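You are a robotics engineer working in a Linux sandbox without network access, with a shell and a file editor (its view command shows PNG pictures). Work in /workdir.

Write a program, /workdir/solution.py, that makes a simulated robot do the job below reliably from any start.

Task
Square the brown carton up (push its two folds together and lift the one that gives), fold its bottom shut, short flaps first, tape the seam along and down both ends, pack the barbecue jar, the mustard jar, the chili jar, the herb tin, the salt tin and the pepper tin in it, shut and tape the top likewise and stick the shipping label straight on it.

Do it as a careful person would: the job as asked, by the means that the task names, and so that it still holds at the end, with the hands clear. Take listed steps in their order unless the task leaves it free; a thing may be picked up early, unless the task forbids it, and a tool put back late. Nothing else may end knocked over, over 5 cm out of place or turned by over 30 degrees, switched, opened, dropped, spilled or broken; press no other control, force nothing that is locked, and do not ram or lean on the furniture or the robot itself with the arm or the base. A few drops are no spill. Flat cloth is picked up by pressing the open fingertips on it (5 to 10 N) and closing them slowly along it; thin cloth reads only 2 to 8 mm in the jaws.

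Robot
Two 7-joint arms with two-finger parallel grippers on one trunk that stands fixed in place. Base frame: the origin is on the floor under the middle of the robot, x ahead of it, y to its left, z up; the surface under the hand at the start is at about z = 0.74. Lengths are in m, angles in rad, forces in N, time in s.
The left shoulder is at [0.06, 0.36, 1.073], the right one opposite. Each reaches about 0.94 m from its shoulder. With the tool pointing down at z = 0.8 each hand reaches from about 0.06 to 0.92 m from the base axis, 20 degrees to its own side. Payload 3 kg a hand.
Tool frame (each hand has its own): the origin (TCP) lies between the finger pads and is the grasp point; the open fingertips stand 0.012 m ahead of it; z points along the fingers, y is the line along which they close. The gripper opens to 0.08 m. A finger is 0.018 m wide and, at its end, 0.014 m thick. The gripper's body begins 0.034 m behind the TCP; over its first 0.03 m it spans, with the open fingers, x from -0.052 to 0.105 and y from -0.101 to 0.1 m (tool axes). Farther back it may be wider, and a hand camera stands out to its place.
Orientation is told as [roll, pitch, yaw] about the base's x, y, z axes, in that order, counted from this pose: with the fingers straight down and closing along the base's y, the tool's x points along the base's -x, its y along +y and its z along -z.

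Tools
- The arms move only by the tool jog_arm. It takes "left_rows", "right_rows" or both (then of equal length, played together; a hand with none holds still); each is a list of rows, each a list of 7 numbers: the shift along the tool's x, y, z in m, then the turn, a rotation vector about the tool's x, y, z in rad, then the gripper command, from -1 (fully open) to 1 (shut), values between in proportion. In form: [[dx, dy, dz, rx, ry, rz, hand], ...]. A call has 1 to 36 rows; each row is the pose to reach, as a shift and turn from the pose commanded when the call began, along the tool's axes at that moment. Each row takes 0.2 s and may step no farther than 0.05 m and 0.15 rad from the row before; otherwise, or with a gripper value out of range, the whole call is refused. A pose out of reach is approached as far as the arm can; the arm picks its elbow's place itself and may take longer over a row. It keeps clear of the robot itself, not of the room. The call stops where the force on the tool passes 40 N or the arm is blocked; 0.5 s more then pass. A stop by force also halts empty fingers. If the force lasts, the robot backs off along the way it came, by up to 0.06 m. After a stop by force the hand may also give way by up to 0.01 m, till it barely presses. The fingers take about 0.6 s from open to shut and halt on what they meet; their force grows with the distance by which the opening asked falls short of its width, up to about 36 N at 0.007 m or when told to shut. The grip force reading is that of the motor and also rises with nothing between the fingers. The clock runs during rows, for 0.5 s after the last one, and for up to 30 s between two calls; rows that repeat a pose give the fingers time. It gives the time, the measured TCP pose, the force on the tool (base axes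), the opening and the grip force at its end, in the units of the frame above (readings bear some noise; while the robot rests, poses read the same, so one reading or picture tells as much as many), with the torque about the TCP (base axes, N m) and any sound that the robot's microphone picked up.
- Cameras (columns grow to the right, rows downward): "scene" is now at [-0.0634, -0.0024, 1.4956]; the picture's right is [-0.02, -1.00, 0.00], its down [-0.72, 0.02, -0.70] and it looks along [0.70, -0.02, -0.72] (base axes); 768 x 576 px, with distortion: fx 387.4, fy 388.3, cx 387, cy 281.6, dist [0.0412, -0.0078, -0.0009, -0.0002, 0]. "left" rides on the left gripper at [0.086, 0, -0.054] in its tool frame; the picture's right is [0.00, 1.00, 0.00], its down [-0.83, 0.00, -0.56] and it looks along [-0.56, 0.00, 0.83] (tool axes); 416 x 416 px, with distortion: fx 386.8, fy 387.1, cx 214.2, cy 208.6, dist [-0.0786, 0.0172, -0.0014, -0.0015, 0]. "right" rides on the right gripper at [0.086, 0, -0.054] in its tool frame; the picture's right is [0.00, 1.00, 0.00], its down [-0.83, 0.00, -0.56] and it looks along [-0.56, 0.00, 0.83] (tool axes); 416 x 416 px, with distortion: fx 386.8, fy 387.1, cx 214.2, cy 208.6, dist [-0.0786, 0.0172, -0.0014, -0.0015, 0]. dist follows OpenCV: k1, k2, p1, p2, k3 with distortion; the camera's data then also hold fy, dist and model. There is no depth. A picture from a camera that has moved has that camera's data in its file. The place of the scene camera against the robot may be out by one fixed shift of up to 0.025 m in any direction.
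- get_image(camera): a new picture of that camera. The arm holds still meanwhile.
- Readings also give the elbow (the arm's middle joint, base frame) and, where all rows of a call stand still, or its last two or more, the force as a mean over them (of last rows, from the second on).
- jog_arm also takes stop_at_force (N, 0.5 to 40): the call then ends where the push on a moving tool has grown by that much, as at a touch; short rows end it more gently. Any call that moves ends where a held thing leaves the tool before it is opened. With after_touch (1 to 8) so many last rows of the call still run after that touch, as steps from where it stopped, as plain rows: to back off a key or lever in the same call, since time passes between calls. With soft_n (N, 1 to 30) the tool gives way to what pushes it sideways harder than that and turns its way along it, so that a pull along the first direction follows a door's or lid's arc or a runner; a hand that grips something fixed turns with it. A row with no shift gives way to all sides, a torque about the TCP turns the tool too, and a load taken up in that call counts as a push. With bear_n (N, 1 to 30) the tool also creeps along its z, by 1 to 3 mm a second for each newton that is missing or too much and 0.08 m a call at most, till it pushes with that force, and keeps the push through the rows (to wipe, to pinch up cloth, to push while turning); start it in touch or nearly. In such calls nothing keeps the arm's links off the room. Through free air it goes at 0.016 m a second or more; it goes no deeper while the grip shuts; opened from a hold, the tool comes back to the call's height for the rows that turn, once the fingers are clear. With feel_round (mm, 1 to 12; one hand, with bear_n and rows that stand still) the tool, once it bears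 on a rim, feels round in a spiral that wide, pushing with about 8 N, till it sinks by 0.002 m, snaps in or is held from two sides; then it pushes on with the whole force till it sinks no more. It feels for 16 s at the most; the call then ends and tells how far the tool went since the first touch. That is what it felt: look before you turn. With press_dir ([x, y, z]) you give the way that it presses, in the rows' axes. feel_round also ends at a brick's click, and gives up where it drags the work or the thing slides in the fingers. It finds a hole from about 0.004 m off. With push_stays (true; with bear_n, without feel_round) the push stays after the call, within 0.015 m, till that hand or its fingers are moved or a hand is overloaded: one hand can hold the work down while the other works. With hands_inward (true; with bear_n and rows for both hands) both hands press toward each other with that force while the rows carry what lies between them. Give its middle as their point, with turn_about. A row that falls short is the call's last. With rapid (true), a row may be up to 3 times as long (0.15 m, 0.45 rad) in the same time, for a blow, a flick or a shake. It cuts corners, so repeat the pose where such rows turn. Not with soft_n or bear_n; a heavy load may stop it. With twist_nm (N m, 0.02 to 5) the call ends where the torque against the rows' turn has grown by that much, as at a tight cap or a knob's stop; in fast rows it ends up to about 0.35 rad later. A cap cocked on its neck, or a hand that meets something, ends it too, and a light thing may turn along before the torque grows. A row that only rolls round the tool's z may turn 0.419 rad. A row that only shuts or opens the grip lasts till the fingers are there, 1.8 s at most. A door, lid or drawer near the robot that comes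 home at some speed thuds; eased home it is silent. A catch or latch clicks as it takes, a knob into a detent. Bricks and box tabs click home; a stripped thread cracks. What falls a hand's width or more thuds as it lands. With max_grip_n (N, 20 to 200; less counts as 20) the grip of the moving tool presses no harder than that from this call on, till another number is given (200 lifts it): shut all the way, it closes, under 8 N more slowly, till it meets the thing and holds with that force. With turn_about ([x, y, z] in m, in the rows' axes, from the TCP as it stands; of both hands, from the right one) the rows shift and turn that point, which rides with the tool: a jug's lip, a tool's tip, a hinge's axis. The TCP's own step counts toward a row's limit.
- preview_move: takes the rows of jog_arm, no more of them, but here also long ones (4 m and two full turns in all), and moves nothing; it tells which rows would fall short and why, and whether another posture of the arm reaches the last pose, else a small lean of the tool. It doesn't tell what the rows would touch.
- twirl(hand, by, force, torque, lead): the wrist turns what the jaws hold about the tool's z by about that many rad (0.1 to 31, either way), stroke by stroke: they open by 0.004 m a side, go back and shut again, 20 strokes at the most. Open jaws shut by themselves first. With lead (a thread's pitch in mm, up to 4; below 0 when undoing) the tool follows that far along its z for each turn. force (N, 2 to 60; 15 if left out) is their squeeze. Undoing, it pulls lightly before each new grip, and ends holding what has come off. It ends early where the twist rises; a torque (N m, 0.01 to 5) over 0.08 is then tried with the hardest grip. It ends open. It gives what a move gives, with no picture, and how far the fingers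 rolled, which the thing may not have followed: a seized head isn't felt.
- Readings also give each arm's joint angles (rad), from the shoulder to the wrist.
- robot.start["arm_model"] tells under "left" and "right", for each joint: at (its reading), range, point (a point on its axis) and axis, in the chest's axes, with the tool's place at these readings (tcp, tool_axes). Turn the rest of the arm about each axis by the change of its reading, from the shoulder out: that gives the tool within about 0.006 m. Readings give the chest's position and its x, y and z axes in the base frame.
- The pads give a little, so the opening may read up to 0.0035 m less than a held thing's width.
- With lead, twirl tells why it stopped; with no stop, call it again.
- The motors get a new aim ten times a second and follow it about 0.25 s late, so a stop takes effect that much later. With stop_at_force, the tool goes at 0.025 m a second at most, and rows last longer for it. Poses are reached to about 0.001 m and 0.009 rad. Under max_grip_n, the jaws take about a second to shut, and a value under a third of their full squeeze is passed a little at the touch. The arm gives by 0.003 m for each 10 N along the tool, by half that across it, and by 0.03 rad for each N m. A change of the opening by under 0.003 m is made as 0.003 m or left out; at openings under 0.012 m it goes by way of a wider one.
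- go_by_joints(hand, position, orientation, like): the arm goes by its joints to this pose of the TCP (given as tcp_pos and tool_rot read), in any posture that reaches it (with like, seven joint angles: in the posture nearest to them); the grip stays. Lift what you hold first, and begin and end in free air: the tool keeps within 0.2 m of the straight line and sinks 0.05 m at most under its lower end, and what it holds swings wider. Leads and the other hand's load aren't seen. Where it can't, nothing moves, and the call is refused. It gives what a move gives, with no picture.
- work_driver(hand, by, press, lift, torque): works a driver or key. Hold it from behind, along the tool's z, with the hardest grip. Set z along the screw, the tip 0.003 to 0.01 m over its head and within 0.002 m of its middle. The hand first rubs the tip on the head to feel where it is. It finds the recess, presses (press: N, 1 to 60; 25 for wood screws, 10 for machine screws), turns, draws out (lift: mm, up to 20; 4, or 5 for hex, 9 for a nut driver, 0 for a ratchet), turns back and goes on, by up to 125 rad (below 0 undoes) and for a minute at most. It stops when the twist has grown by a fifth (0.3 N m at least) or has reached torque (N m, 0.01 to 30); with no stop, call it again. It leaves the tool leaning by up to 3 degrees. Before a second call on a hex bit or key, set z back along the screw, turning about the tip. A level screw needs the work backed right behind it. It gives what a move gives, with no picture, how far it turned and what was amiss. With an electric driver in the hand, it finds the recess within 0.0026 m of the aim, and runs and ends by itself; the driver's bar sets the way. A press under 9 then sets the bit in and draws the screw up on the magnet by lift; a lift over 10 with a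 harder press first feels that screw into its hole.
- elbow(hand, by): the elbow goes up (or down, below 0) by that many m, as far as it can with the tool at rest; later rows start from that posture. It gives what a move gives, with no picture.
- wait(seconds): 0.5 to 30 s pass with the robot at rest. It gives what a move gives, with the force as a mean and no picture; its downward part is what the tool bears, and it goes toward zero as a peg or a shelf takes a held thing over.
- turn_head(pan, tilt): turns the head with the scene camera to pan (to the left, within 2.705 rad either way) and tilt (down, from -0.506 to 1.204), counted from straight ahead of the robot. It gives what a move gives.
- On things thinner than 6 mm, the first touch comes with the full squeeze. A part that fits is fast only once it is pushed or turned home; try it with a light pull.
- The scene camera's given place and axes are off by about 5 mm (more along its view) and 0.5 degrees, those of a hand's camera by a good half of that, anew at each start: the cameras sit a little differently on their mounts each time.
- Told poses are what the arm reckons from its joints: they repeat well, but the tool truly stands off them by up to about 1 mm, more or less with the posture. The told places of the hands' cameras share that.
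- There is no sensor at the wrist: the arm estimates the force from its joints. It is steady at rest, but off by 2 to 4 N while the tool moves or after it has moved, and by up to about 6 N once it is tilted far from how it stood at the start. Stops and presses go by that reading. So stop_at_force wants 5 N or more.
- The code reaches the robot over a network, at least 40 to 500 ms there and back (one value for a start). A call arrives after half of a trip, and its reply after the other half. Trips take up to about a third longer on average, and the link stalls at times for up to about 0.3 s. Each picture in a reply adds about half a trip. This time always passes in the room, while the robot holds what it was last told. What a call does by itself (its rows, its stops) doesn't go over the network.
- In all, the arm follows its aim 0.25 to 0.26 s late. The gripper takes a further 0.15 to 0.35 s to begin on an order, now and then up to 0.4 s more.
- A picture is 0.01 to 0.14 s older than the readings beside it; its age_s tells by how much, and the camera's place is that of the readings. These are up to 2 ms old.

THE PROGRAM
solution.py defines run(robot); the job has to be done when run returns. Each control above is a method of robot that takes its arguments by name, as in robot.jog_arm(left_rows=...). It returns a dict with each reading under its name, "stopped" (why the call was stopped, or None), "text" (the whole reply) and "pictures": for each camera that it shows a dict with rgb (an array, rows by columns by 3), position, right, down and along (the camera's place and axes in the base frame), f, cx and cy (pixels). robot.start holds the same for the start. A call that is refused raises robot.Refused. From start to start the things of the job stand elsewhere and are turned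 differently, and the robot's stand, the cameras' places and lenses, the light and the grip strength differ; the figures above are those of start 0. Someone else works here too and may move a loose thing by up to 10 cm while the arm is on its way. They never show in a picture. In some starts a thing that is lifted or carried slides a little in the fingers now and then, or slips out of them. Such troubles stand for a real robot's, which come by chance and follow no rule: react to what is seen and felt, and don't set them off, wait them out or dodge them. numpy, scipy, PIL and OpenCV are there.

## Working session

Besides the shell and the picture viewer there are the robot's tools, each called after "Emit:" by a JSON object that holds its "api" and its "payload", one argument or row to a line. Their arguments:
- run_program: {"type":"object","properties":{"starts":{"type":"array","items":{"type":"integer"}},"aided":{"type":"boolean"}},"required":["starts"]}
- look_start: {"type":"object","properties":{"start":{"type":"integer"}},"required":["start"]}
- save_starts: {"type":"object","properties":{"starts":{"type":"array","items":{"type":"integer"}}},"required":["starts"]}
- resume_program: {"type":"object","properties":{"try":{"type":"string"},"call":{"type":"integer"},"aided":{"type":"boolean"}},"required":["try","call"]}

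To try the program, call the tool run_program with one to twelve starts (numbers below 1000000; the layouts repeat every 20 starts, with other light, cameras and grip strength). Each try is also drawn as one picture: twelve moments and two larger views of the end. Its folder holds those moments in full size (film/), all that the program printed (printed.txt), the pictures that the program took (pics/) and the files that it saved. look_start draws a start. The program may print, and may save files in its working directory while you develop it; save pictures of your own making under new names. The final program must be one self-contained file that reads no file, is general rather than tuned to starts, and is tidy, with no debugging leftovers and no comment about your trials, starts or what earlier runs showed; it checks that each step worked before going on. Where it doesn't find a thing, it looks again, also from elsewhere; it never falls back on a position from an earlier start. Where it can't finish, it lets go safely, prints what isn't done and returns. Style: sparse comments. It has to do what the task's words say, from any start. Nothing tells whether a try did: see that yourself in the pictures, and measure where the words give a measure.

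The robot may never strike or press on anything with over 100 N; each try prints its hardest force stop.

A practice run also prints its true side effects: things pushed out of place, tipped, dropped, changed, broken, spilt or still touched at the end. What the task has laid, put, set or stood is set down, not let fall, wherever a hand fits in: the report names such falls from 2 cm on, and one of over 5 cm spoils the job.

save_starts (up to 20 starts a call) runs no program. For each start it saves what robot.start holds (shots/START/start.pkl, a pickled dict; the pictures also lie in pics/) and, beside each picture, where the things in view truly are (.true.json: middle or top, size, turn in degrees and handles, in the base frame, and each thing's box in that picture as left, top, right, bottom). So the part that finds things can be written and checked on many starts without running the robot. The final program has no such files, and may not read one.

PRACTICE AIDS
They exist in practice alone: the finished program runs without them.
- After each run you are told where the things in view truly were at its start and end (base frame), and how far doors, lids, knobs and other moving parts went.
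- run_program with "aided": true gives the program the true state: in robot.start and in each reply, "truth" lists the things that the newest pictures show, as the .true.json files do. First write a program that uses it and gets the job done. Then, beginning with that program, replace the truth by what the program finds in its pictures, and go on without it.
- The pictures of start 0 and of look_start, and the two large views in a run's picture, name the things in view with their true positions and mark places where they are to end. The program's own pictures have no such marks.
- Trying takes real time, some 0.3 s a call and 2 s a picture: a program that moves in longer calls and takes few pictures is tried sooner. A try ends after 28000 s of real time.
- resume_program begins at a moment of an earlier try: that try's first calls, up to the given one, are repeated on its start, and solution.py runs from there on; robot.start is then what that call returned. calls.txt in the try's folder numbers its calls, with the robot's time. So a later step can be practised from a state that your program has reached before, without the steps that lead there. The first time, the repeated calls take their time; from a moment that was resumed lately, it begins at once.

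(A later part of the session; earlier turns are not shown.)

```bash
cd /workdir && cat src/40_job.py | head -520
```

```text
class Job:
    """Every step looks first and can be taken up again after a trouble."""

    GRASP_DEPTH = 0.005
    HOVER = TABLE + 0.22
    LEANS = range(-25, 26, 5)

    def __init__(self, robot):
        self.bot = Bot(robot)
        self.eyes = Eyes(self.bot)
        self.shoulder = {h: arm.point[1, :2] for h, arm in self.bot.arm.items()}
        self.items, self.packed = {}, []
        self.table = self.leaflet = self.flat = self.site = self.box = self.gun = self.gun_home = self.label = None
        self.held = self.in_doubt = None
        self.has_label = self.gun_astray = False

    def steps(self):
        return [("find the things", self.find_things),
                ("clear the work place", self.clear_site),
                ("square the carton up", self.square),
                ("stand the carton on its head", self.stand_up),
                ("turn the carton to the work place", self.line_up),
                ("fold the bottom shut", self.shut),
                ("tape the bottom", self.tape),
                ("put the tape gun back", self.tidy_gun),
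                ("turn the carton upright", self.flip),
                ("open the top flaps", self.open_top),
                *(("pack the " + name, partial(self.pack, name)) for name in ITEMS),
                ("fold the top shut", self.shut),
                ("tape the top", self.tape),
                ("put the tape gun back again", self.tidy_gun),
                ("stick the label on", self.stick_label),
                ("take the hands away", self.park)]

    def tried(self, name, action):
        try:
            action()
            return True
        except (Trouble, self.bot.robot.Refused) as trouble:
            print("%s: %s" % (name, trouble))
            return False

    def attempt(self, name, step):
        for _ in range(4):
            if self.tried(name, step):
                return True
            if not any(self.tried("let go", self.let_go) for _ in range(3)):
                break
        return False

    def let_go(self):
        """Puts down what the hands hold and lifts them clear."""
        bot = self.bot
        bot.wait(0.5)
        bot.sync(*HANDS)
        if self.held and bot.width("left") > 0.04:
            p, R = self.held
            bot.rise(p[2] + 0.18, ["left"])
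            bot.travel((p + Z * 0.18, R))
            self.set_down(p, R)
        self.held = None
        carried = self.gun_home and bot.w["right"] == SHUT
        armed = carried and bot.width("right") > 0.014 and not self.gun_astray
        if carried and not armed:
            self.gun = Place(*bot.p["right"][:2], self.gun.heading)
        self.gun_astray = self.gun_home and not armed
        hands = ["left"] if armed else HANDS
        bot.grip(**{h: min(bot.width(h) + 0.02, OPEN) for h in (["left"] if self.has_label else hands)}, max_grip_n=200)
        bot.shift(**{h: (Z - bot.R[h][:, 2]) * 0.03 for h in hands}, step=0.02, may_stop=True)
        bot.rise(TABLE + 0.33, hands, may_stop=True)
        for h in hands:
            if bot.arm[h].margin(bot.joints(h)) < 0.05:
                bot.repose(h, *parked(h))
        if armed:
            self.lift_gun()
            self.park(["left"])
            self.return_gun()

    # Finding things

    def park(self, hands=HANDS):
        self.bot.rise(1.06, hands)
        self.bot.travel(**{h: parked(h) for h in hands})

    def seek(self, what, guess, stand, cameras, see, close=0.04):
        """Looks from a stand over the thing till it is where it was expected; else from higher up, then with the head."""
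        for _ in range(4):
            stand(guess)
            found = see(self.eyes.look(*cameras), guess)
            if found and found.gap(guess) < close:
                return found
            if not found:
                self.bot.shift(**{h: Z * 0.12 for h in cameras}, may_stop=True)
                found = see(self.eyes.look(*cameras), guess)
            if not found:
                self.park(cameras)
                found = see(self.eyes.look("scene"), guess)
            guess = found or guess
        raise Trouble("can't find " + what)

    def survey(self, what, see):
        """With the head, turned another way each time that it sees nothing."""
        for pan, tilt in ((0, 0.85), (0.3, 0.95), (-0.3, 0.95)):
            self.bot.call("turn_head", pan=pan, tilt=tilt)
            found = see(self.eyes.look("scene"))
            if found:
                return found
        raise Trouble("can't find " + what)

    def find_things(self):
        eyes = self.eyes
        self.park()
        self.flat = self.survey("the carton", lambda views: eyes.flat(views, Place(0.52, 0)))
        self.find_flat()
        self.park()
        views = [eyes.gauged_scene(self.flat)]

        def find(what, see):
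            return see(views) or self.survey(what, see)

        table = self.table = find("the table", lambda v: eyes.table(v, Place(self.flat.x - 0.2, self.flat.y - 0.05)))
        self.gun = find("the tape gun", lambda v: eyes.gun(v, Place(*table.at(0.25, -0.3)[:2]), 0.3))
        self.leaflet = find("the leaflet", lambda v: eyes.leaflet(v, Place(*table.at(0.5)[:2])))
        self.label = find("the label", lambda v: eyes.label(v, Place(*self.gun.at(0.03, -0.19)[:2]), reach=0.2))
        self.items = {name: find("the " + name, lambda v: eyes.item(v, name, self.item_spots())).xy for name in ITEMS}

        x = float(np.clip(min(max(table.x + 0.16, 0.52), self.leaflet.x - 0.21), 0.478, 0.57))
        y = float(np.clip(self.flat.y, np.interp(x, [0.478, 0.51, 0.54, 0.57], [0.008, -0.045, -0.06, -0.03]), 0.02))
        self.site = Place(x, y, np.interp(x, [0.478, 0.5, 0.57], [37.7, 34.5, 23 - 50 * y]))  # where both arms reach every side

    def find_flat(self):
        def stand(flat):
            self.bot.rise(1.0)
            self.bot.travel(*((vec(flat.x - 0.15, flat.y + s * 0.14, 1.07), down(), OPEN) for s in (1, -1)))

        self.flat = self.seek("the flat carton", self.flat, stand, HANDS, self.eyes.flat, 0.06)

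    def stand_over(self, box, lateral=0.165, up=0.216):
        if box.heading > 60:
            box, up = Place(box.x, box.y, 0, box.top), up + 0.06
        self.bot.rise(box.at(z=up - 0.1)[2])
        self.bot.travel(*((box.at(0, s * lateral, up), axes(-Z, s * box.side), OPEN) for s in (1, -1)))

    def stand_beside(self, box, hand="right"):
        out = box.side * OUTWARD[hand][1]
        self.bot.rise(box.at(z=0.1)[2], [hand])
        self.bot.travel(**{hand: (box.at(z=0.2) + out * 0.27, axes(-Z * cos(12) - out * sin(12), out), OPEN)})

    def find_tube(self):
        self.box = self.seek("the squared carton", self.box, partial(self.stand_over, lateral=0.2, up=0.36), HANDS, self.eyes.tube)

    def find_box(self, flaps=None, hand=None):
        box = Place(*self.box.key(), self.box.top, self.box.flaps if flaps is None else flaps)
        stand, cameras = (partial(self.stand_beside, hand=hand), [hand]) if hand else (self.stand_over, HANDS)
        self.box = self.seek("the carton", box, stand, cameras, self.eyes.box)

    def find_gun(self):
        def stand(gun):
            self.bot.rise(self.HOVER, ["right"])
            self.bot.travel(right=(gun.at(-0.02, 0, 0.25), down(gun.heading), 0.06))

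        self.gun = self.seek("the tape gun", self.gun, stand, ["right"], self.eyes.gun)

    def find_dropped_gun(self):
        def stand(gun):
            self.bot.rise(TABLE + 0.36, ["right"])
            self.bot.travel(right=(vec(max(gun.x - 0.17, 0.34), gun.y, TABLE + 0.36), down(), 0.06))

        self.gun = self.seek("the tape gun", self.gun, stand, ["right"], self.eyes.dropped_gun)

    def find_label(self):
        def stand(label):
            self.bot.rise(self.HOVER, ["right"])
            self.bot.travel(right=(label.at(-0.04, 0, FEEDER + 0.18), down(label.heading), 0.06))

        self.label = self.seek("the label", self.label, stand, ["right"], self.eyes.label)

    def item_spots(self):
        spots = self.table.world(lattice(np.arange(0, TABLE_DEPTH, 0.005), np.arange(-0.3, TABLE_HALF, 0.005), [0]))[:, :2]
        return spots[self.gun.local(spots)[1] > 0.1]

    def find_item(self, name, leans):
        """Also notes where its neighbours are."""
        spots, self.in_doubt = self.item_spots(), name

        def see(views, _):
            for other in set(self.items) - {name, *self.packed}:
                found = self.eyes.item(views, other, spots[np.linalg.norm(spots - self.items[other], axis=1) < 0.13])
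                if found and views[0].on_hand:
                    self.items[other] = found.xy
            return self.eyes.item(views, name, spots)

        self.items[name] = self.seek("the " + name, Place(*self.items[name]), lambda place: self.hover(name, place.xy, leans),
                                     ["left"], see).xy

    def find_fallen_item(self, name):
        spots = self.item_spots()
        if self.box:
            spots = spots[np.any(np.abs(self.box.local(spots)) > [[HALF_L], [HALF_W]], axis=0)]
        item = self.seek("the " + name, Place(*self.items[name]), lambda place: self.hover(name, place.xy + self.site.side[:2] * 0.03, [0]),
                         ["left"], lambda views, _: self.eyes.fallen_item(views, name, spots))
        self.items[name] = item.xy
        return item

    # Jars and tins

    def drag_path(self):
        """The flat carton goes clear of the gun first, then straight and level with the work place."""
        y = max(self.flat.y, self.gun.at(0.071, 0.03)[1] + 0.054 + FOLD + 0.07)
        keys = [self.flat.key(), (self.flat.x, y, self.flat.heading), (self.site.x, y, 0)]
        return [self.flat] + [Place(*k) for k in blend(keys, (0.012, 0.012, 3))]

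    def in_the_way(self, p, spare=0.0):
        """Whether an item at p (or at each of them) would be hit by the carton or by a hand that works on it."""
        s, l = self.site.local(p)
        hit = (np.hypot(s, l) < 0.275 + spare) | ((abs(s) < 0.08 + spare) & (abs(l) < 0.35 + spare))
        if self.box is None:
            for flat in self.drag_path():
                s, l = flat.local(p)
                hit |= np.hypot(np.maximum(abs(s) - 0.134, 0), np.maximum(abs(l) - FOLD, 0)) < 0.042 + spare
            hit |= (abs(s) < 0.14 + spare) & (abs(l) < FOLD + 0.10 + spare)
            hit |= (abs(s) < 0.06 + spare) & (abs(l) < FOLD + 0.175 + spare)
        return hit

    def others(self, name):
        return np.array([p for n, p in self.items.items() if n != name and n not in self.packed]).reshape(-1, 2)

    def free_spot(self, name):
        spots = self.table.world(lattice(np.arange(0.06, TABLE_DEPTH - 0.1, 0.01), np.arange(0, TABLE_HALF - 0.06, 0.01), [0]))[:, :2]
        reach = np.linalg.norm(spots - self.shoulder["left"], axis=1)
        s, l = self.leaflet.local(spots)
        spots = spots[(reach > 0.35) & (reach < 0.74) & ((s < -0.07) | (l > 0.29)) & ~self.in_the_way(spots, 0.012)]
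        room = np.linalg.norm(spots[:, None] - self.others(name), axis=2).min(axis=1, initial=1.0)
        if not (room > 0.08).any():
            raise Trouble("no room to set the %s aside" % name)
        cost = np.linalg.norm(spots - self.items[name], axis=1) + 5 * np.maximum(0.1 - room, 0) + (room <= 0.08)
        return spots[np.argmin(cost)]

    def grasp_point(self, name, p):
        return np.r_[p, TABLE + ITEMS[name] - self.GRASP_DEPTH]

    def room(self, points, carton=(0.2, 0.165), name=None):
        """How far the points keep from the things on the table, but for the named one; carton holds its half sizes."""
        z = points[..., 2] - TABLE
        s, l = self.leaflet.local(points)
        gaps = [np.maximum(0.577 * z - s, abs(l) - 0.21) - 0.012]
        s, l = self.label.local(points)
        gaps.append(np.max([abs(s - 0.026) - 0.06, abs(l) - 0.06, z - FEEDER], axis=0))
        if self.box:
            s, l = self.box.local(points)
            gaps.append(np.maximum(abs(s) - carton[0], abs(l) - carton[1]))
        for other in set(self.items) - {name, *self.packed}:
            aside = np.linalg.norm(points[..., :2] - self.items[other], axis=-1) - 0.026
            gaps.append(np.hypot(np.maximum(aside, 0), np.maximum(z - ITEMS[other], 0)))
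        return np.min(gaps)

    def grasp(self, name, p, leans, like=-50):
        """How much room the hand lacks at an item at p, and the yaw and lean at which it lacks least."""
        shoulder = self.shoulder["left"]

        def lack(yaw, lean):
            R = down(yaw) @ turn(Y, -lean)
            reach = norm(p - 0.21 * R[:2, 2] - shoulder)
            room = self.room(self.grasp_point(name, p) + HAND_POINTS @ R.T, name=name)
            return max(0.008 - room, 0) + max(0.325 - reach, reach - 0.78, 0)

        options = [(lack(yaw, lean), yaw, lean) for yaw in bearing(p - shoulder) + np.arange(-170, 81, 10) for lean in leans]
        return min(options, key=lambda o: 2e4 * o[0] + abs(o[1] - like) + 5 * abs(o[2]))

    def hover(self, name, p, leans):
        _, yaw, lean = self.grasp(name, p, leans)
        self.bot.rise(self.HOVER, ["left"])
        self.bot.travel((np.r_[p, self.HOVER], down(yaw) @ turn(Y, -lean), 0.076))
        return yaw, lean

    def pick(self, name, leans):
        bot = self.bot
        yaw, lean = self.hover(name, self.items[name], leans)
        p = self.grasp_point(name, self.items[name])
        bot.go(p + Z * 0.04)
        if not self.eyes.item(self.eyes.look("left"), name, lattice(about(p[0], 0.008, 0.002), about(p[1], 0.008, 0.002))):
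            raise Trouble("the %s has moved" % name)
        self.take(name, p, 0.056)
        return yaw, lean

    def take(self, name, p, widest):
        bot = self.bot
        bot.go(p, stop_at_force=10)
        bot.grip(SHUT)
        if not 0.043 < bot.width("left") < widest:
            raise Trouble("missed the " + name)
        self.held = p, bot.R["left"]

    def set_down(self, p, R):
        """Lowers what the left hand holds till it stands, and lets go."""
        bot = self.bot
        bot.go((p + Z * 0.018, R), step=0.03)
        bot.go(p - Z * 0.003, step=0.003, stop_at_force=6, may_stop=True)
        bot.grip(max(bot.width("left"), 0.049) + 0.009)
        self.held = None
        bot.go([bot.p["left"] + Z * 0.02 - R[:, 1] * R[2, 1] * 0.02, np.r_[p[:2] - R[:2, 2] * 0.03, self.HOVER]])

    def set_aside(self, name):
        self.find_item(name, self.LEANS)
        spot = self.free_spot(name)
        yaw, lean = self.pick(name, self.LEANS)
        start = self.bot.p["left"]
        R = down(self.grasp(name, spot, [lean], yaw)[1]) @ turn(Y, -lean)
        way = start[:2] + np.linspace(0, 1, 30)[:, None] * (spot - start[:2])
        crowded = np.linalg.norm(way[:, None] - self.others(name), axis=2).min(initial=1.0) < 0.1
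        lift = Z * (0.09 if crowded else 0.025)
        end = np.r_[spot, start[2]]
        self.bot.go([start + lift] * 2 + [(end + lift, R)] * 2, step=0.03)
        self.items[name] = spot
        self.set_down(end, R)
        self.in_doubt = None

    def shortfall(self, name, p, R):
        """How much room and reach the left hand lacks for coming to a pose along its fingers, if need be under a flap."""
        arm, points = self.bot.arm["left"], p + np.vstack([HAND_POINTS, WRIST_POINTS]) @ R.T
        height = points[:, 2] - TABLE
        flare = CARD + np.clip((height - 0.085) * 1.73, 0, 0.076)
        room = min(self.room(points, (HALF_L + flare, HALF_W + flare), name), self.room(points - R[:, 2] * 0.09, name=name), height.min())
        q = arm.posture(p, R)
        return max(0.008 - room, 0) + norm(arm.chain(q)[0] - p) + max(0.15 - min(arm.margin(q), q[5]), 0) / 5

    def fallen_grips(self, name, item):
        """Each with whether it can stand the item up, which takes a hand that leans toward the lid."""
        for yaw, lean in product(range(0, 360, 90 if item.roll else 30), (0, 28, -20, -50)):
            R = down(item.heading + yaw) @ turn(Y, -lean)
            to_lid = np.clip(-R[:, 2] @ item.side / 0.4, -1, 1)
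            p = item.at(0, to_lid * (ITEMS[name] / 2 - 0.016), ITEM_R) if item.roll else self.grasp_point(name, item.xy)
            yield p, R, bool(item.roll and to_lid == 1)

    def fetch_item(self, name, item):
        """To a free spot, where it is stood up or else laid so that this can be done next."""
        bot, spot, half = self.bot, self.free_spot(name), ITEMS[name] / 2
        p, R, rights = min(self.fallen_grips(name, item), key=lambda g: self.shortfall(name, *g[:2]) + 0.002 * (g[1][2, 2] - 2 * g[2]))
        if self.shortfall(name, p, R) > 0.02:
            raise Trouble("the %s lies out of reach" % name)
        lies = item.roll and not rights

        def end(yaw):
            T = turn(Z, yaw) @ turn(item.d, 82 * rights)
            return np.r_[spot, TABLE + (ITEM_R if lies else half)] + T @ (p - item.at(z=ITEM_R if item.roll else half)), T @ R

        def cost(yaw):
            later = [g for g in self.fallen_grips(name, Place(*spot, item.heading + yaw, roll=90)) if g[2] and lies]
            return self.shortfall(name, *end(yaw)) + min((self.shortfall(name, *g[:2]) for g in later), default=0) + abs(yaw) / 1e5

        p_end, R_end = end(min(range(-180, 180, 30), key=cost))
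        before = p - R[:, 2] * 0.09
        bot.travel((np.r_[before[:2], self.HOVER], R, OPEN))
        bot.go([before, p - R[:, 2] * 0.04])
        self.take(name, p, 0.077)
        bot.go([before, np.r_[before[:2], self.HOVER]], step=0.02)
        bot.travel((np.r_[p_end[:2], self.HOVER], R_end))
        self.items[name] = spot
        self.set_down(p_end, R_end)

    def restore_item(self):
        """After a trouble with an item, which may have fallen over or come to stand where it is hard to take."""
        name = self.in_doubt
        for _ in range(4) if name else ():
            item = self.find_fallen_item(name)
            if not item.roll and self.grasp(name, item.xy, self.LEANS)[0] < 0.004:
                break
            self.fetch_item(name, item)

    def awkward(self, name):
        return self.grasp(name, self.items[name], [packing_lean(name)])[0] > 0.004

    def clear_site(self):
        self.restore_item()
        for name in sorted(self.items, key=lambda n: -self.items[n][1]):
            if self.in_the_way(self.items[name]) or self.awkward(name):
                self.set_aside(name)

    def is_packed(self, name):
        """Whether the left hand's camera sees it standing in the carton."""
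        inside = self.box.world(lattice(about(0, 0.099, 0.003), about(0, 0.063, 0.003), [0]))[:, :2]
        return self.eyes.item(self.eyes.look("left"), name, inside, 0.006) is not None

    def pack(self, name):
        bot, leans = self.bot, [packing_lean(name)]
        self.stand_beside(self.box)
        self.restore_item()
        self.find_item(name, leans)
        if self.awkward(name):
            self.set_aside(name)
            self.find_item(name, leans)
        self.pick(name, leans)
        self.find_box(hand="right")
        p, R = packing(self.box, name, self.GRASP_DEPTH)
        high = TABLE + 0.17 + ITEMS[name]
        bot.rise(high, ["left"])
        bot.travel((np.r_[p[:2], high], R))
        self.set_down(p, R)
        if not self.is_packed(name):
            raise Trouble("it doesn't stand in the carton")
        self.packed.append(name)
        self.in_doubt = None

    # The carton

    def drag(self):
        bot, path = self.bot, self.drag_path()
        if path[0].gap(path[-1]) < 0.01 and abs(path[0].heading) < 4:
            return
        left, right = ([(flat.at(0, s * 0.11, z + 0.009), axes(-Z, s * flat.side), 0.03) for flat in path]
                       for s, z in ((1, 0.0107), (-1, 0.0137)))
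        bot.travel(raised(left[0], 0.16), raised(right[0], 0.16))
        bot.go(raised(left[0], 0.012), raised(right[0], 0.012))
        bot.go([left[0]] * 2 + left, [right[0]] * 2 + right, step=0.006)
        self.flat = path[-1]
        self.find_flat()
        if self.flat.gap(path[-1]) > 0.025 or abs(self.flat.heading) > 8:
            raise Trouble("the carton didn't come along")

    def square(self):
        bot, self.box = self.bot, None
        self.find_flat()
        self.drag()
        flat = self.flat

        def sweep(degrees, press):
            bot.play({"right": [squaring(flat, deg, press)[1] for deg in degrees]})

        left, right = squaring(flat, 2, firm=0.7)
        outside = moved(left, flat.side * 0.022), moved(right, -flat.side * 0.022)
        bot.travel(*(raised(pose, 0.16) for pose in outside))
        bot.go(*(raised(pose, 0.02) for pose in outside))
        bot.go(*outside, step=0.01)
        bot.go(left, right, step=0.003)
        squeeze = (bot.force("left") - bot.force("right")) @ flat.side / 2
        if squeeze < 12:
            raise Trouble("the hands didn't meet the carton's folds")
        firm = min(0.7 + (32 - squeeze) / 40, 1.2)
        rising = [squaring(flat, deg, firm=firm) for deg in np.r_[2, 2, 2, 3.5:14:1.5, 16:107:3]]
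        bot.play(dict(zip(HANDS, zip(*rising))))
        bot.go(right=squaring(flat, 107, 0.005)[1], step=0.002)
        p = bot.p["left"]
        bot.go([p + flat.side * 0.03 + Z * 0.02, p + flat.side * 0.07 + Z * 0.1,
                (p + flat.side * 0.22 + Z * 0.24, down(-45))])
        sweep(np.r_[110:134:3], 0.005)
        bot.wait(28)  # the creases need time to take the bend
        sweep(np.r_[131:99:-3], 0.001)
        sweep(np.r_[98:87:-3], -0.004)
        p = bot.p["right"]
        bot.go(right=[p - flat.side * 0.05 + Z * 0.03, p - flat.side * 0.08 + Z * 0.1], step=0.015)
        self.box = Place(*flat.at(0, FOLD - 0.11 - HALF_L)[:2], flat.heading)
        self.find_tube()

    def move_box(self, start, end, headings, half, rolls=(0, 0), height=None, w=0.07):
        """Pinches the carton at start and leaves it with the pinch at end; it is rolled at that height or, with none, slid."""
        bot, tilt = self.bot, 12
        wide, tight = half + 0.022, half - 0.007

        def key(k, gap, up=0.0, z=None):
            p = (start, end)[k]
            return (*p[:2], p[2] + up if z is None else TABLE + z, headings[k], gap, rolls[k])

        def carry(step, *keys):
            rows = [pinching(k[:3], -Place(0, 0, k[3]).side, k[4], k[5], tilt, w) for k in blend(keys, (step, step, step, 3, 0.004, 6))]
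            bot.play(dict(zip(HANDS, zip(*rows))))

        beside = pinching(start, -Place(0, 0, headings[0]).side, wide, rolls[0], tilt, w)
        bot.travel(*(raised(pose, 0.2) for pose in beside))
        bot.elbows_up()
        bot.go(*beside)
        carry(0.02, key(0, wide), key(0, tight))
        if height:
            carry(0.012, key(0, tight), key(0, tight, 0.02), key(0, tight, z=height), key(1, tight, z=height))
            bot.elbows_up()
            carry(0.012, key(1, tight, z=height), key(1, tight, 0.012))
            carry(0.003, key(1, tight, 0.012), key(1, tight, -0.002))
        else:
            carry(0.008, key(0, tight), key(1, tight))
        carry(0.02, key(1, tight, -0.002), key(1, wide))
        bot.shift(Z * 0.2, Z * 0.2)

    def stand_up(self):
        site, height = self.site, 0.135
        if not self.box.top:
            self.find_tube()
            tube, ahead = self.box, height - HALF_W - CARD
            self.move_box(tube.at(z=height), vec(site.x + ahead, site.y, TABLE + FLAP + CARD / 2 + WALL / 2),
                          (tube.heading, 0), HALF_L + CARD, (55, -35), 0.21, 0.05)
            self.box = Place(site.x, site.y, 90, UPTURNED, STANDING)
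        self.find_box()

    def line_up(self):
        """By the two short flaps."""
        bot, site = self.bot, self.site

        def hold(box, w, up=0.0):
            return [(box.at(s * (HALF_L + CARD / 2), 0, 0.061 + up), axes(-Z, s * box.side), w) for s in (1, -1)]

        self.find_box()
        path = [Place(*k, UPTURNED, STANDING) for k in blend([self.box.key(), site.key()], (0.015, 0.015, 5))]
        bot.travel(*hold(self.box, 0.04, 0.08))
        bot.go(*hold(self.box, 0.04), step=0.02)
        bot.grip(SHUT, SHUT)
        bot.play(dict(zip(HANDS, zip(*(hold(box, SHUT) for box in path)))))
        bot.grip(0.03, 0.03)
        self.box = path[-1]
        self.find_box()
        if self.box.gap(site) > 0.02 or abs(self.box.heading - site.heading) > 6:
            raise Trouble("the carton didn't come along")

    def flip(self):
        site, height = self.site, 0.104
        if self.box.top == UPTURNED:
            self.find_box()
            box = self.box
            self.move_box(box.at(z=height - box.top), site.at(z=UPTURNED - height), (box.heading, site.heading),
                          HALF_W + CARD, (180, 0), 0.2)
            self.box = Place(*site.key(), UPRIGHT, STANDING)
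```

```bash
cd /workdir && sed -n 520,900p src/40_job.py; cat src/90_run.py
```

```text
            self.box = Place(*site.key(), UPRIGHT, STANDING)
        self.find_box()

    def reseat(self):
        """Slides a carton that has been pushed away back to the work place."""
        box, site = self.box, self.site
        if box.gap(site) > 0.018 or abs(box.heading - site.heading) > 5:
            self.move_box(box.at(z=-0.025), site.at(z=box.top - 0.025), (box.heading, site.heading), HALF_W + CARD)
            self.box = Place(*site.key(), box.top, box.flaps)
            self.find_box()

    # Flaps

    def flare(self, kind):
        bot = self.bot
        keys = [(12, 0.068, 12), (-60, 0.068, 0), (-108 if kind == "long" else -118, 0.06, 0)]
        arcs = [flap_arc(hinge, keys, inside=True) for hinge in hinges(self.box, kind)]
        bot.travel(*(raised(arc[0], 0.05) for arc in arcs))
        bot.go(*(arc[:1] + arc + arc[-1:] * 8 for arc in arcs), step=0.02)
        bot.go(*(raised(arc[-1], 0.12)[0] + n * 0.025 for arc, (_, n) in zip(arcs, hinges(self.box, kind))))

    def fold_short(self):
        bot, pair, end = self.bot, hinges(self.box, "short"), (104, 0.052, 15)
        arcs = [flap_arc(hinge, [(min(rest, 0) - 3, 0.066, 0), (10, 0.066, 5), (55, 0.062, 10), end])
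                for hinge, rest in zip(pair, self.box.flaps[2:])]
        n = min(map(len, arcs))
        arcs = [[arc[k] for k in np.linspace(0, len(arc) - 1, n).round().astype(int)] for arc in arcs]
        outside = [moved(arc[0], -inward * 0.014) for arc, (_, inward) in zip(arcs, pair)]
        bot.travel(*(raised(pose, 0.05) for pose in outside))
        bot.go(*outside, step=0.02)
        bot.go(*arcs, step=0.02)
        bot.wait(10)
        bot.go(*(flap_arc(hinge, [end, (42, 0.062, 10)]) for hinge in pair))

    def fold_long(self):
        """The left hand keeps the short flaps down until the right long flap lies on them."""
        bot, box = self.bot, self.box
        pair = hinges(box, "long")
        arcs = [closing(hinge, rest - 2, 90) for hinge, rest in zip(pair, box.flaps)]
        outside = [moved(arc[0], -inward * 0.025) for arc, (_, inward) in zip(arcs, pair)]
        if box.flaps[1] < 26:
            holder = [holding(box, deg) for deg in np.linspace(50, 93, 12)]
            bot.travel(raised(holder[0], 0.06), raised(outside[1], 0.07))
            bot.go(raised(holder[0], 0.015), outside[1], step=0.025)
            bot.go(holder, step=0.008)
            bot.go(right=arcs[1], step=0.015)
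            bot.go([moved(holder[-1], Z * 0.075 + box.side * 0.015), raised(outside[0], 0.08), outside[0]])
        else:
            bot.travel(*(raised(pose, 0.08) for pose in outside))
            bot.go(outside[0], outside[1:] + arcs[1], step=0.015)
        bot.go(arcs[0], step=0.015)
        bot.wait(25)
        bot.go(*(closing(hinge, 90, 20) for hinge in pair))

    def expect(self, state, what):
        self.find_box(state)
        if np.any(abs(self.box.flaps - state) > (18, 18, 35, 35)):
            raise Trouble("the flaps aren't " + what)

    def shut(self):
        self.find_box((*self.box.flaps[:2], *np.minimum(self.box.flaps[2:], TUCKED[2:])))
        if self.box.flaps[1] < 26:
            if max(self.box.flaps[:2]) > -42:
                self.flare("long")
                self.expect((*FLARED[:2], *self.box.flaps[2:]), "out of the way")
            if min(self.box.flaps[2:]) < 30:
                self.fold_short()
                self.expect(TUCKED, "tucked in")
        if min(self.box.flaps[:2]) < 26:
            self.fold_long()
            self.expect(FOLDED, "folded")

    def open_top(self):
        self.find_box()
        if max(self.box.flaps[:2]) > -42:
            self.flare("long")
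            self.expect((*FLARED[:2], *self.box.flaps[2:]), "open")
        self.flare("short")
        self.expect(OPENED, "open")

    # Tape

    def grip_gun(self, height, lean):
        bot = self.bot
        bot.go(right=(*on_gun(self.gun, 0.074, lean), 0.06))
        bot.go(right=self.gun.at(z=height), stop_at_force=15)
        bot.grip(right=SHUT)
        if not 0.014 < bot.width("right") < 0.028:
            raise Trouble("missed the tape gun")
        self.gun_home = self.gun_home or self.gun

    def slide_gun(self, to):
        """Moves the gun over the table by the top of its handle, where the hand passes over the label feeder."""
        bot, height = self.bot, FEEDER - 0.03
        self.grip_gun(height, 0)
        bot.go(right=on_gun(to, height, 0), step=0.008, angle=0.06)
        bot.grip(right=0.06)
        self.gun = to

    def feeder_overlap(self, gun):
        s, l = gun.local(self.label.world(lattice(about(0.026, 0.06, 0.01), about(0, 0.06, 0.01), [0])))
        return max(0.0, 0.11 + l[abs(s) < 0.045].max(initial=-1.0))

    def take_gun(self):
        self.find_label()
        self.find_gun()
        aside = self.feeder_overlap(self.gun)
        if aside:
            self.slide_gun(Place(*self.gun.at(0, aside)[:2], self.gun.heading))
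            self.find_gun()
        self.grip_gun(GUN_MID, GUN_LEAN)
        self.bot.go(right=self.gun.at(z=self.box.top + 0.13), step=0.03)

    def lift_gun(self):
        """Off whichever face of the carton the roller is at."""
        bot, box = self.bot, self.box
        R = bot.R["right"] @ turn(Y, GUN_LEAN)
        roller = bot.p["right"] + R @ ROLLER
        (s, l), z = box.local(roller), roller[2] - box.at()[2]
        if abs(l) < HALF_W and z < 0.06:
            rise = max(math.degrees(math.asin(min(R[2, 0], 1))), 52)
            s, z = (s, z + 0.015) if z > 0 else (0.15 if s > 0 else -0.16, z)
            bot.go(right=[gun_pose(box, s, z, rise), moved(gun_pose(box, s, 0.06, rise), -box.side * 0.05)], step=0.025)
        bot.rise(box.at(z=0.1)[2], ["right"])

    def return_gun(self):
        bot, home = self.bot, self.gun_home
        self.lift_gun()
        gun = self.gun = Place(*home.at(0, self.feeder_overlap(home))[:2], home.heading)
        bot.travel(right=on_gun(gun, self.box.top + 0.1))
        bot.go(right=gun.at(z=GUN_MID + 0.018))
        bot.go(right=gun.at(z=GUN_MID - 0.002), step=0.003, stop_at_force=8, may_stop=True)
        bot.grip(right=0.06)
        bot.go(right=gun.at(z=0.074))
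        if gun.gap(home) > 0.015:
            self.slide_gun(home)

    def gun_room(self, points):
        return self.room(points, (HALF_L + CARD, HALF_W + CARD))

    def plan_fetch(self):
        """How far to drag a dropped gun till it can be lifted by the handle's end and carried home, and the hand's yaw there."""
        gun, shoulder = self.gun, self.shoulder["right"]
        outline = gun.world(GUN_POINTS * (1, cos(gun.roll), 1))
        share = np.linspace(0, 1, 10)[:, None]

        def lack(by, yaw):
            tail = gun.at(GUN_TAIL, 0, 0.026) + by
            reach = norm(tail[:2] - shoulder)
            wrist = ring(*(tail[:2] + (shoulder - tail[:2]) * 0.07 / reach), TABLE + 0.22, 0.13)
            return np.maximum([min(self.gun_room(outline), 0.01) - self.gun_room(outline + share[..., None] * by),
                               0.01 - self.gun_room(np.vstack([tail + HAND_POINTS @ down(yaw).T, wrist])),
                               0.1 - self.gun_room(tail + share * (self.gun_home.at(0.1) - tail) + Z * 0.2),
                               0.08 - self.table.local(gun.at(0.07) + by)[0], reach - 0.74, 0.35 - reach,
                               abs(wrapped(yaw - bearing(tail[:2] - shoulder) - 57)) / 1000 - 0.145], 0).sum()

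        options = [(by, gun.heading + k) for by in lattice(about(0, 0.3, 0.03), about(0, 0.3, 0.03), [0]) for k in (0, 180)]
        by, yaw = min(options, key=lambda o: 100 * lack(*o) + norm(o[0]))
        if lack(by, yaw) > 0.02:
            raise Trouble("the tape gun lies out of reach")
        return by, yaw

    def touch_gun(self, top, force):
        bot = self.bot
        yaws = [yaw for yaw in range(-70, 181, 10) if self.gun.roll != 270 or abs(sin(yaw - self.gun.heading)) < 0.5]  # clear of the roller
        yaw = max(yaws, key=lambda yaw: min(self.gun_room(top + HAND_POINTS @ down(yaw).T), 0.03) - abs(yaw) / 1e4)
        bot.travel(right=(np.r_[top[:2], TABLE + 0.3], down(yaw), 0.01))
        bot.go(right=top + Z * 0.025)
        bot.go(right=top, step=0.004, stop_at_force=6, may_stop=True)
        bot.bear("right", force)

    def drag_gun(self, by):
        self.touch_gun(self.gun.at(0.068, 0, 0.056), 12)
        self.bot.shift(right=by, step=0.01, bear_n=12)
        self.gun = Place(*(self.gun.at() + by)[:2], self.gun.heading)

    def tip_gun(self):
        """Rolls a gun that stands on an edge over by the rim of its roll, to the side where there is room."""
        bot, gun = self.bot, self.gun
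        side = max((1, -1), key=lambda s: min(self.gun_room(gun.world(lattice((0, 0.064, 0.13), [0.14 * s], [0.03]))), 0))
        self.touch_gun(gun.at(0.064, 0.02 * side, 0.111), 7)
        bot.go(right=[bot.p["right"] + (gun.side * side * sin(a) + Z * (cos(a) - 1)) * 0.111 for a in range(4, 45, 4)], bear_n=7)

    def hang_gun(self, yaw):
        """Lifted by the handle's end, the gun swings down between the pads; it is then laid on its proper side."""
        bot, gun = self.bot, self.gun
        home = Place(*self.gun_home.at(0, self.feeder_overlap(self.gun_home))[:2], self.gun_home.heading)
        bot.travel(right=(gun.at(GUN_TAIL, 0, 0.27), down(yaw), 0.05))
        bot.go(right=gun.at(GUN_TAIL, 0, 0.06))
        bot.go(right=gun.at(GUN_TAIL, 0, 0.02 if gun.roll else GUN_MID), stop_at_force=15)
        bot.grip(right=SHUT, max_grip_n=20)
        bot.go(right=gun.at(GUN_TAIL, 0, 0.38), step=0.015)
        if bot.width("right") < 0.014:
            raise Trouble("missed the tape gun")
        R = down(yaw + home.heading - gun.heading + gun.roll)
        bot.travel(right=(home.at(0.1, 0, 0.38), R))
        bot.go(right=(home.at(0.1, 0, 0.31), turn(home.side, -40) @ R), angle=0.06)
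        bot.go(right=home.at(0.1, 0, 0.25), step=0.005, stop_at_force=5, may_stop=True)
        first = math.degrees(math.asin(min((bot.p["right"][2] - TABLE) / GUN_SPAN, 0.99)))
        head = home.at(0.1 + GUN_SPAN * cos(first))
        bot.go(right=[(head + GUN_SPAN * (Z * sin(up) - home.d * cos(up)), turn(home.side, -40 * up / first) @ R)
                      for up in np.linspace(first, 6, 24)] + [(home.at(GUN_TAIL, 0, GUN_MID), R)], step=0.015)
        bot.grip(right=0.05, max_grip_n=200)
        self.gun = home

    def recover_gun(self):
        """Brings back a gun that has tumbled out of the hand."""
        if self.gun_astray:
            self.find_box()
            self.park(["left"])
            for _ in range(6):
                self.find_dropped_gun()
                gun, home = self.gun, self.gun_home
                if not gun.roll and gun.gap(home) < 0.1 and abs(wrapped(gun.heading - home.heading)) < 35:
                    self.gun, self.gun_astray = Place(gun.x, gun.y, wrapped(gun.heading)), False
                    return
                if gun.roll % 180:
                    self.tip_gun()
                    continue
                by, yaw = self.plan_fetch()
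                if by.any():
                    self.drag_gun(by)
                else:
                    self.hang_gun(yaw)
            raise Trouble("the tape gun doesn't come back")

    def tidy_gun(self):
        def astray():
            self.find_gun()
            return self.gun.gap(self.gun_home) > 0.025 or abs(self.gun.heading - self.gun_home.heading) > 12

        self.recover_gun()
        if self.gun_home and astray():
            self.take_gun()
            self.return_gun()
            if astray():
                raise Trouble("it isn't in its place")
        self.gun_home = None

    def press_seam(self):
        """Two fingers bring both long flaps down, closing with their arc so that they don't shove the box."""
        bot, box = self.bot, self.box
        rest = min(*box.flaps[:2], 80)
        r = float(np.clip((HALF_W + CARD * cos(rest) - 0.038) / sin(rest), 0.055, 0.072))
        arc = [(box.at(-0.07, 0, TIP + r * cos(deg) + CARD * (sin(deg) - 1)), axes(-Z, -box.d),
                2 * (HALF_W - r * sin(deg) + CARD * cos(deg))) for deg in np.linspace(rest, 93, 16)]
        bot.travel(raised(arc[0], 0.06))
        bot.go(raised(arc[0], 0.012), step=0.02)
        bot.go(arc[0], step=0.005)
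        bot.play({"left": [(p, R, w) for (p, R, _), (_, _, w) in zip(arc, arc[1:] + arc[-1:])]})
        bot.bear("left", 16, stays=True)

    def hold_box(self):
        """Beside the seam, out of the gun's way."""
        bot, box = self.bot, self.box
        pose = fingers(box.at(0, 0.06, 0.005), -box.side, 35, 0.075)
        bot.go([bot.p["left"] + Z * 0.03, moved(pose, Z * 0.06 + box.side * 0.05)])
        bot.go(raised(pose, 0.016), step=0.012)
        bot.go(pose, step=0.004)
        bot.bear("left", 20, stays=True)

    def is_taped(self):
        """Along the seam and down both ends."""
        self.find_box()
        bot, box = self.bot, self.box
        if min(box.flaps) < 68:
            return False
        bot.travel(*((box.at(s * 0.2, 0, 0.13), axes(-Z, s * box.d)) for s in (1, -1)))
        parts = lattice(np.arange(0, 0.116, 0.005), [0], [0]), lattice([HALF_L + CARD], [0], about(-0.026, 0.016, 0.004))
        return all(self.eyes.taped(view, box, part * (s, 1, 1)) > 0.8 for view, s in zip(self.eyes.look(*HANDS), (1, -1)) for part in parts)

    def tape(self):
        bot = self.bot
        self.recover_gun()
        if self.is_taped():
            return
        self.reseat()
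        self.stand_beside(self.box)
        self.press_seam()
        self.find_box(CLOSED, "right")
        self.take_gun()
        strip = TapeRun(bot, self.box)
        strip.start()
        self.hold_box()
        strip.along()
        strip.finish()
        self.lift_gun()
        bot.shift(left=Z * 0.1 + self.box.side * 0.05)
        self.return_gun()
        if not self.is_taped():
            raise Trouble("the tape doesn't cover the seam and both ends")

    # Label

    def take_label(self):
        bot = self.bot
        self.find_label()
        label = self.label
        edge = label_pose(label.at(0.007 - LABEL_L / 2, 0, FEEDER + 0.011), label.heading, 42, 0.04)
        bot.travel(right=moved(edge, Z * 0.08 - label.d * 0.04))
        bot.go(right=[moved(edge, -label.d * 0.04)] * 2 + [edge], step=0.015)
        bot.go(right=[(None, None, w) for w in (0.03, 0.02, 0.01, SHUT, SHUT)])
        bot.go(right=[edge[0] + Z * z - label.d * back for z, back in ((0.02, 0.005), (0.06, 0.01), (0.12, 0.02))], step=0.01)
        view = self.eyes.view("right")
        if np.mean(view.read("dark", label.world(lattice(about(0.02, 0.03, 0.005), both(0.02), [FEEDER]))) < 0.3) > 0.6:
            raise Trouble("it stayed on the feeder")
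        self.has_label = True
        bot.travel(right=label_pose(edge[0] + Z * 0.24, label.heading + 20, 90, SHUT))

    def lay_label(self):
        """Its far end first; the left hand pins that while the right one slides off the near end."""
        bot = self.bot
        self.find_box(hand="left")
        box = self.box
        far = box.at(LABEL_L / 2 + 0.008, -0.04)

        def laying(up, pitch, r=0.112):
            return label_pose(far + r * (Z * sin(up) - box.d * cos(up)) - Z * 0.001, box.heading, pitch, SHUT)

        pin = fingers(far - box.d * 0.02 + Z * 0.003, -box.d, 15)
        aside = moved(pin, Z * 0.1 + box.d * 0.08 + box.side * 0.08)
        bot.travel(right=raised(laying(66, 90), 0.12))
        bot.settle("right", -0.3, 1)
        bot.travel(aside)
        bot.go(right=raised(laying(66, 56), 0.02))
        bot.go(right=[laying(66, 56), laying(45, 56), laying(25, 56, 0.109)], step=0.008)
        bot.go(raised(pin, 0.015))
        bot.go(pin, step=0.005)
        bot.bear("left", 10, stays=True)
        bot.grip(right=0.012)
        self.has_label = False
        bot.shift(right=-box.d * 0.025, step=0.003)
        bot.shift(right=Z * 0.1 - box.d * 0.06)
        bot.go([raised(pin, 0.015), aside])
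        bot.go(right=label_pose(bot.p["right"], box.heading, 90, 0.012))
        self.park(["right"])

    def label_on_box(self):
        self.find_box()
        box = self.box
        label = self.eyes.label(self.eyes.look(*HANDS), Place(*box.at(0, -0.04)[:2], box.heading), UPRIGHT, 0.06)
        return label if label and np.all(np.abs(box.local(label.xy)) < (HALF_L, HALF_W)) else None

    def press_label(self, label):
        dabs = []
        for s in about(0, 0.045, 0.015)[::-1]:
            pose = fingers(label.at(s, 0, UPRIGHT), -label.d, 0, 0.025)
            dabs += [raised(pose, z) for z in (0.008, -0.003, -0.003, 0.008)]
        self.bot.travel(raised(dabs[0], 0.08), parked("right"))
        self.bot.go(raised(dabs[0], 0.01))
        self.bot.go(dabs, step=0.004)

    def stick_label(self):
        if not self.has_label and not self.label_on_box():
            self.take_label()
        if self.has_label:
            self.lay_label()
        self.press_label(Place(*self.box.at(0, -0.04)[:2], self.box.heading))
        label = self.label_on_box()
        if not label or abs(label.heading - self.box.heading) > 6:
            raise Trouble("it doesn't lie straight on the carton")


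def run(robot):
    job = Job(robot)
    steps = job.steps()
    for k, (name, step) in enumerate(steps):
        if not job.attempt(name, step):
            print("Not done: " + ", ".join(name for name, _ in steps[k:]))
            return
```

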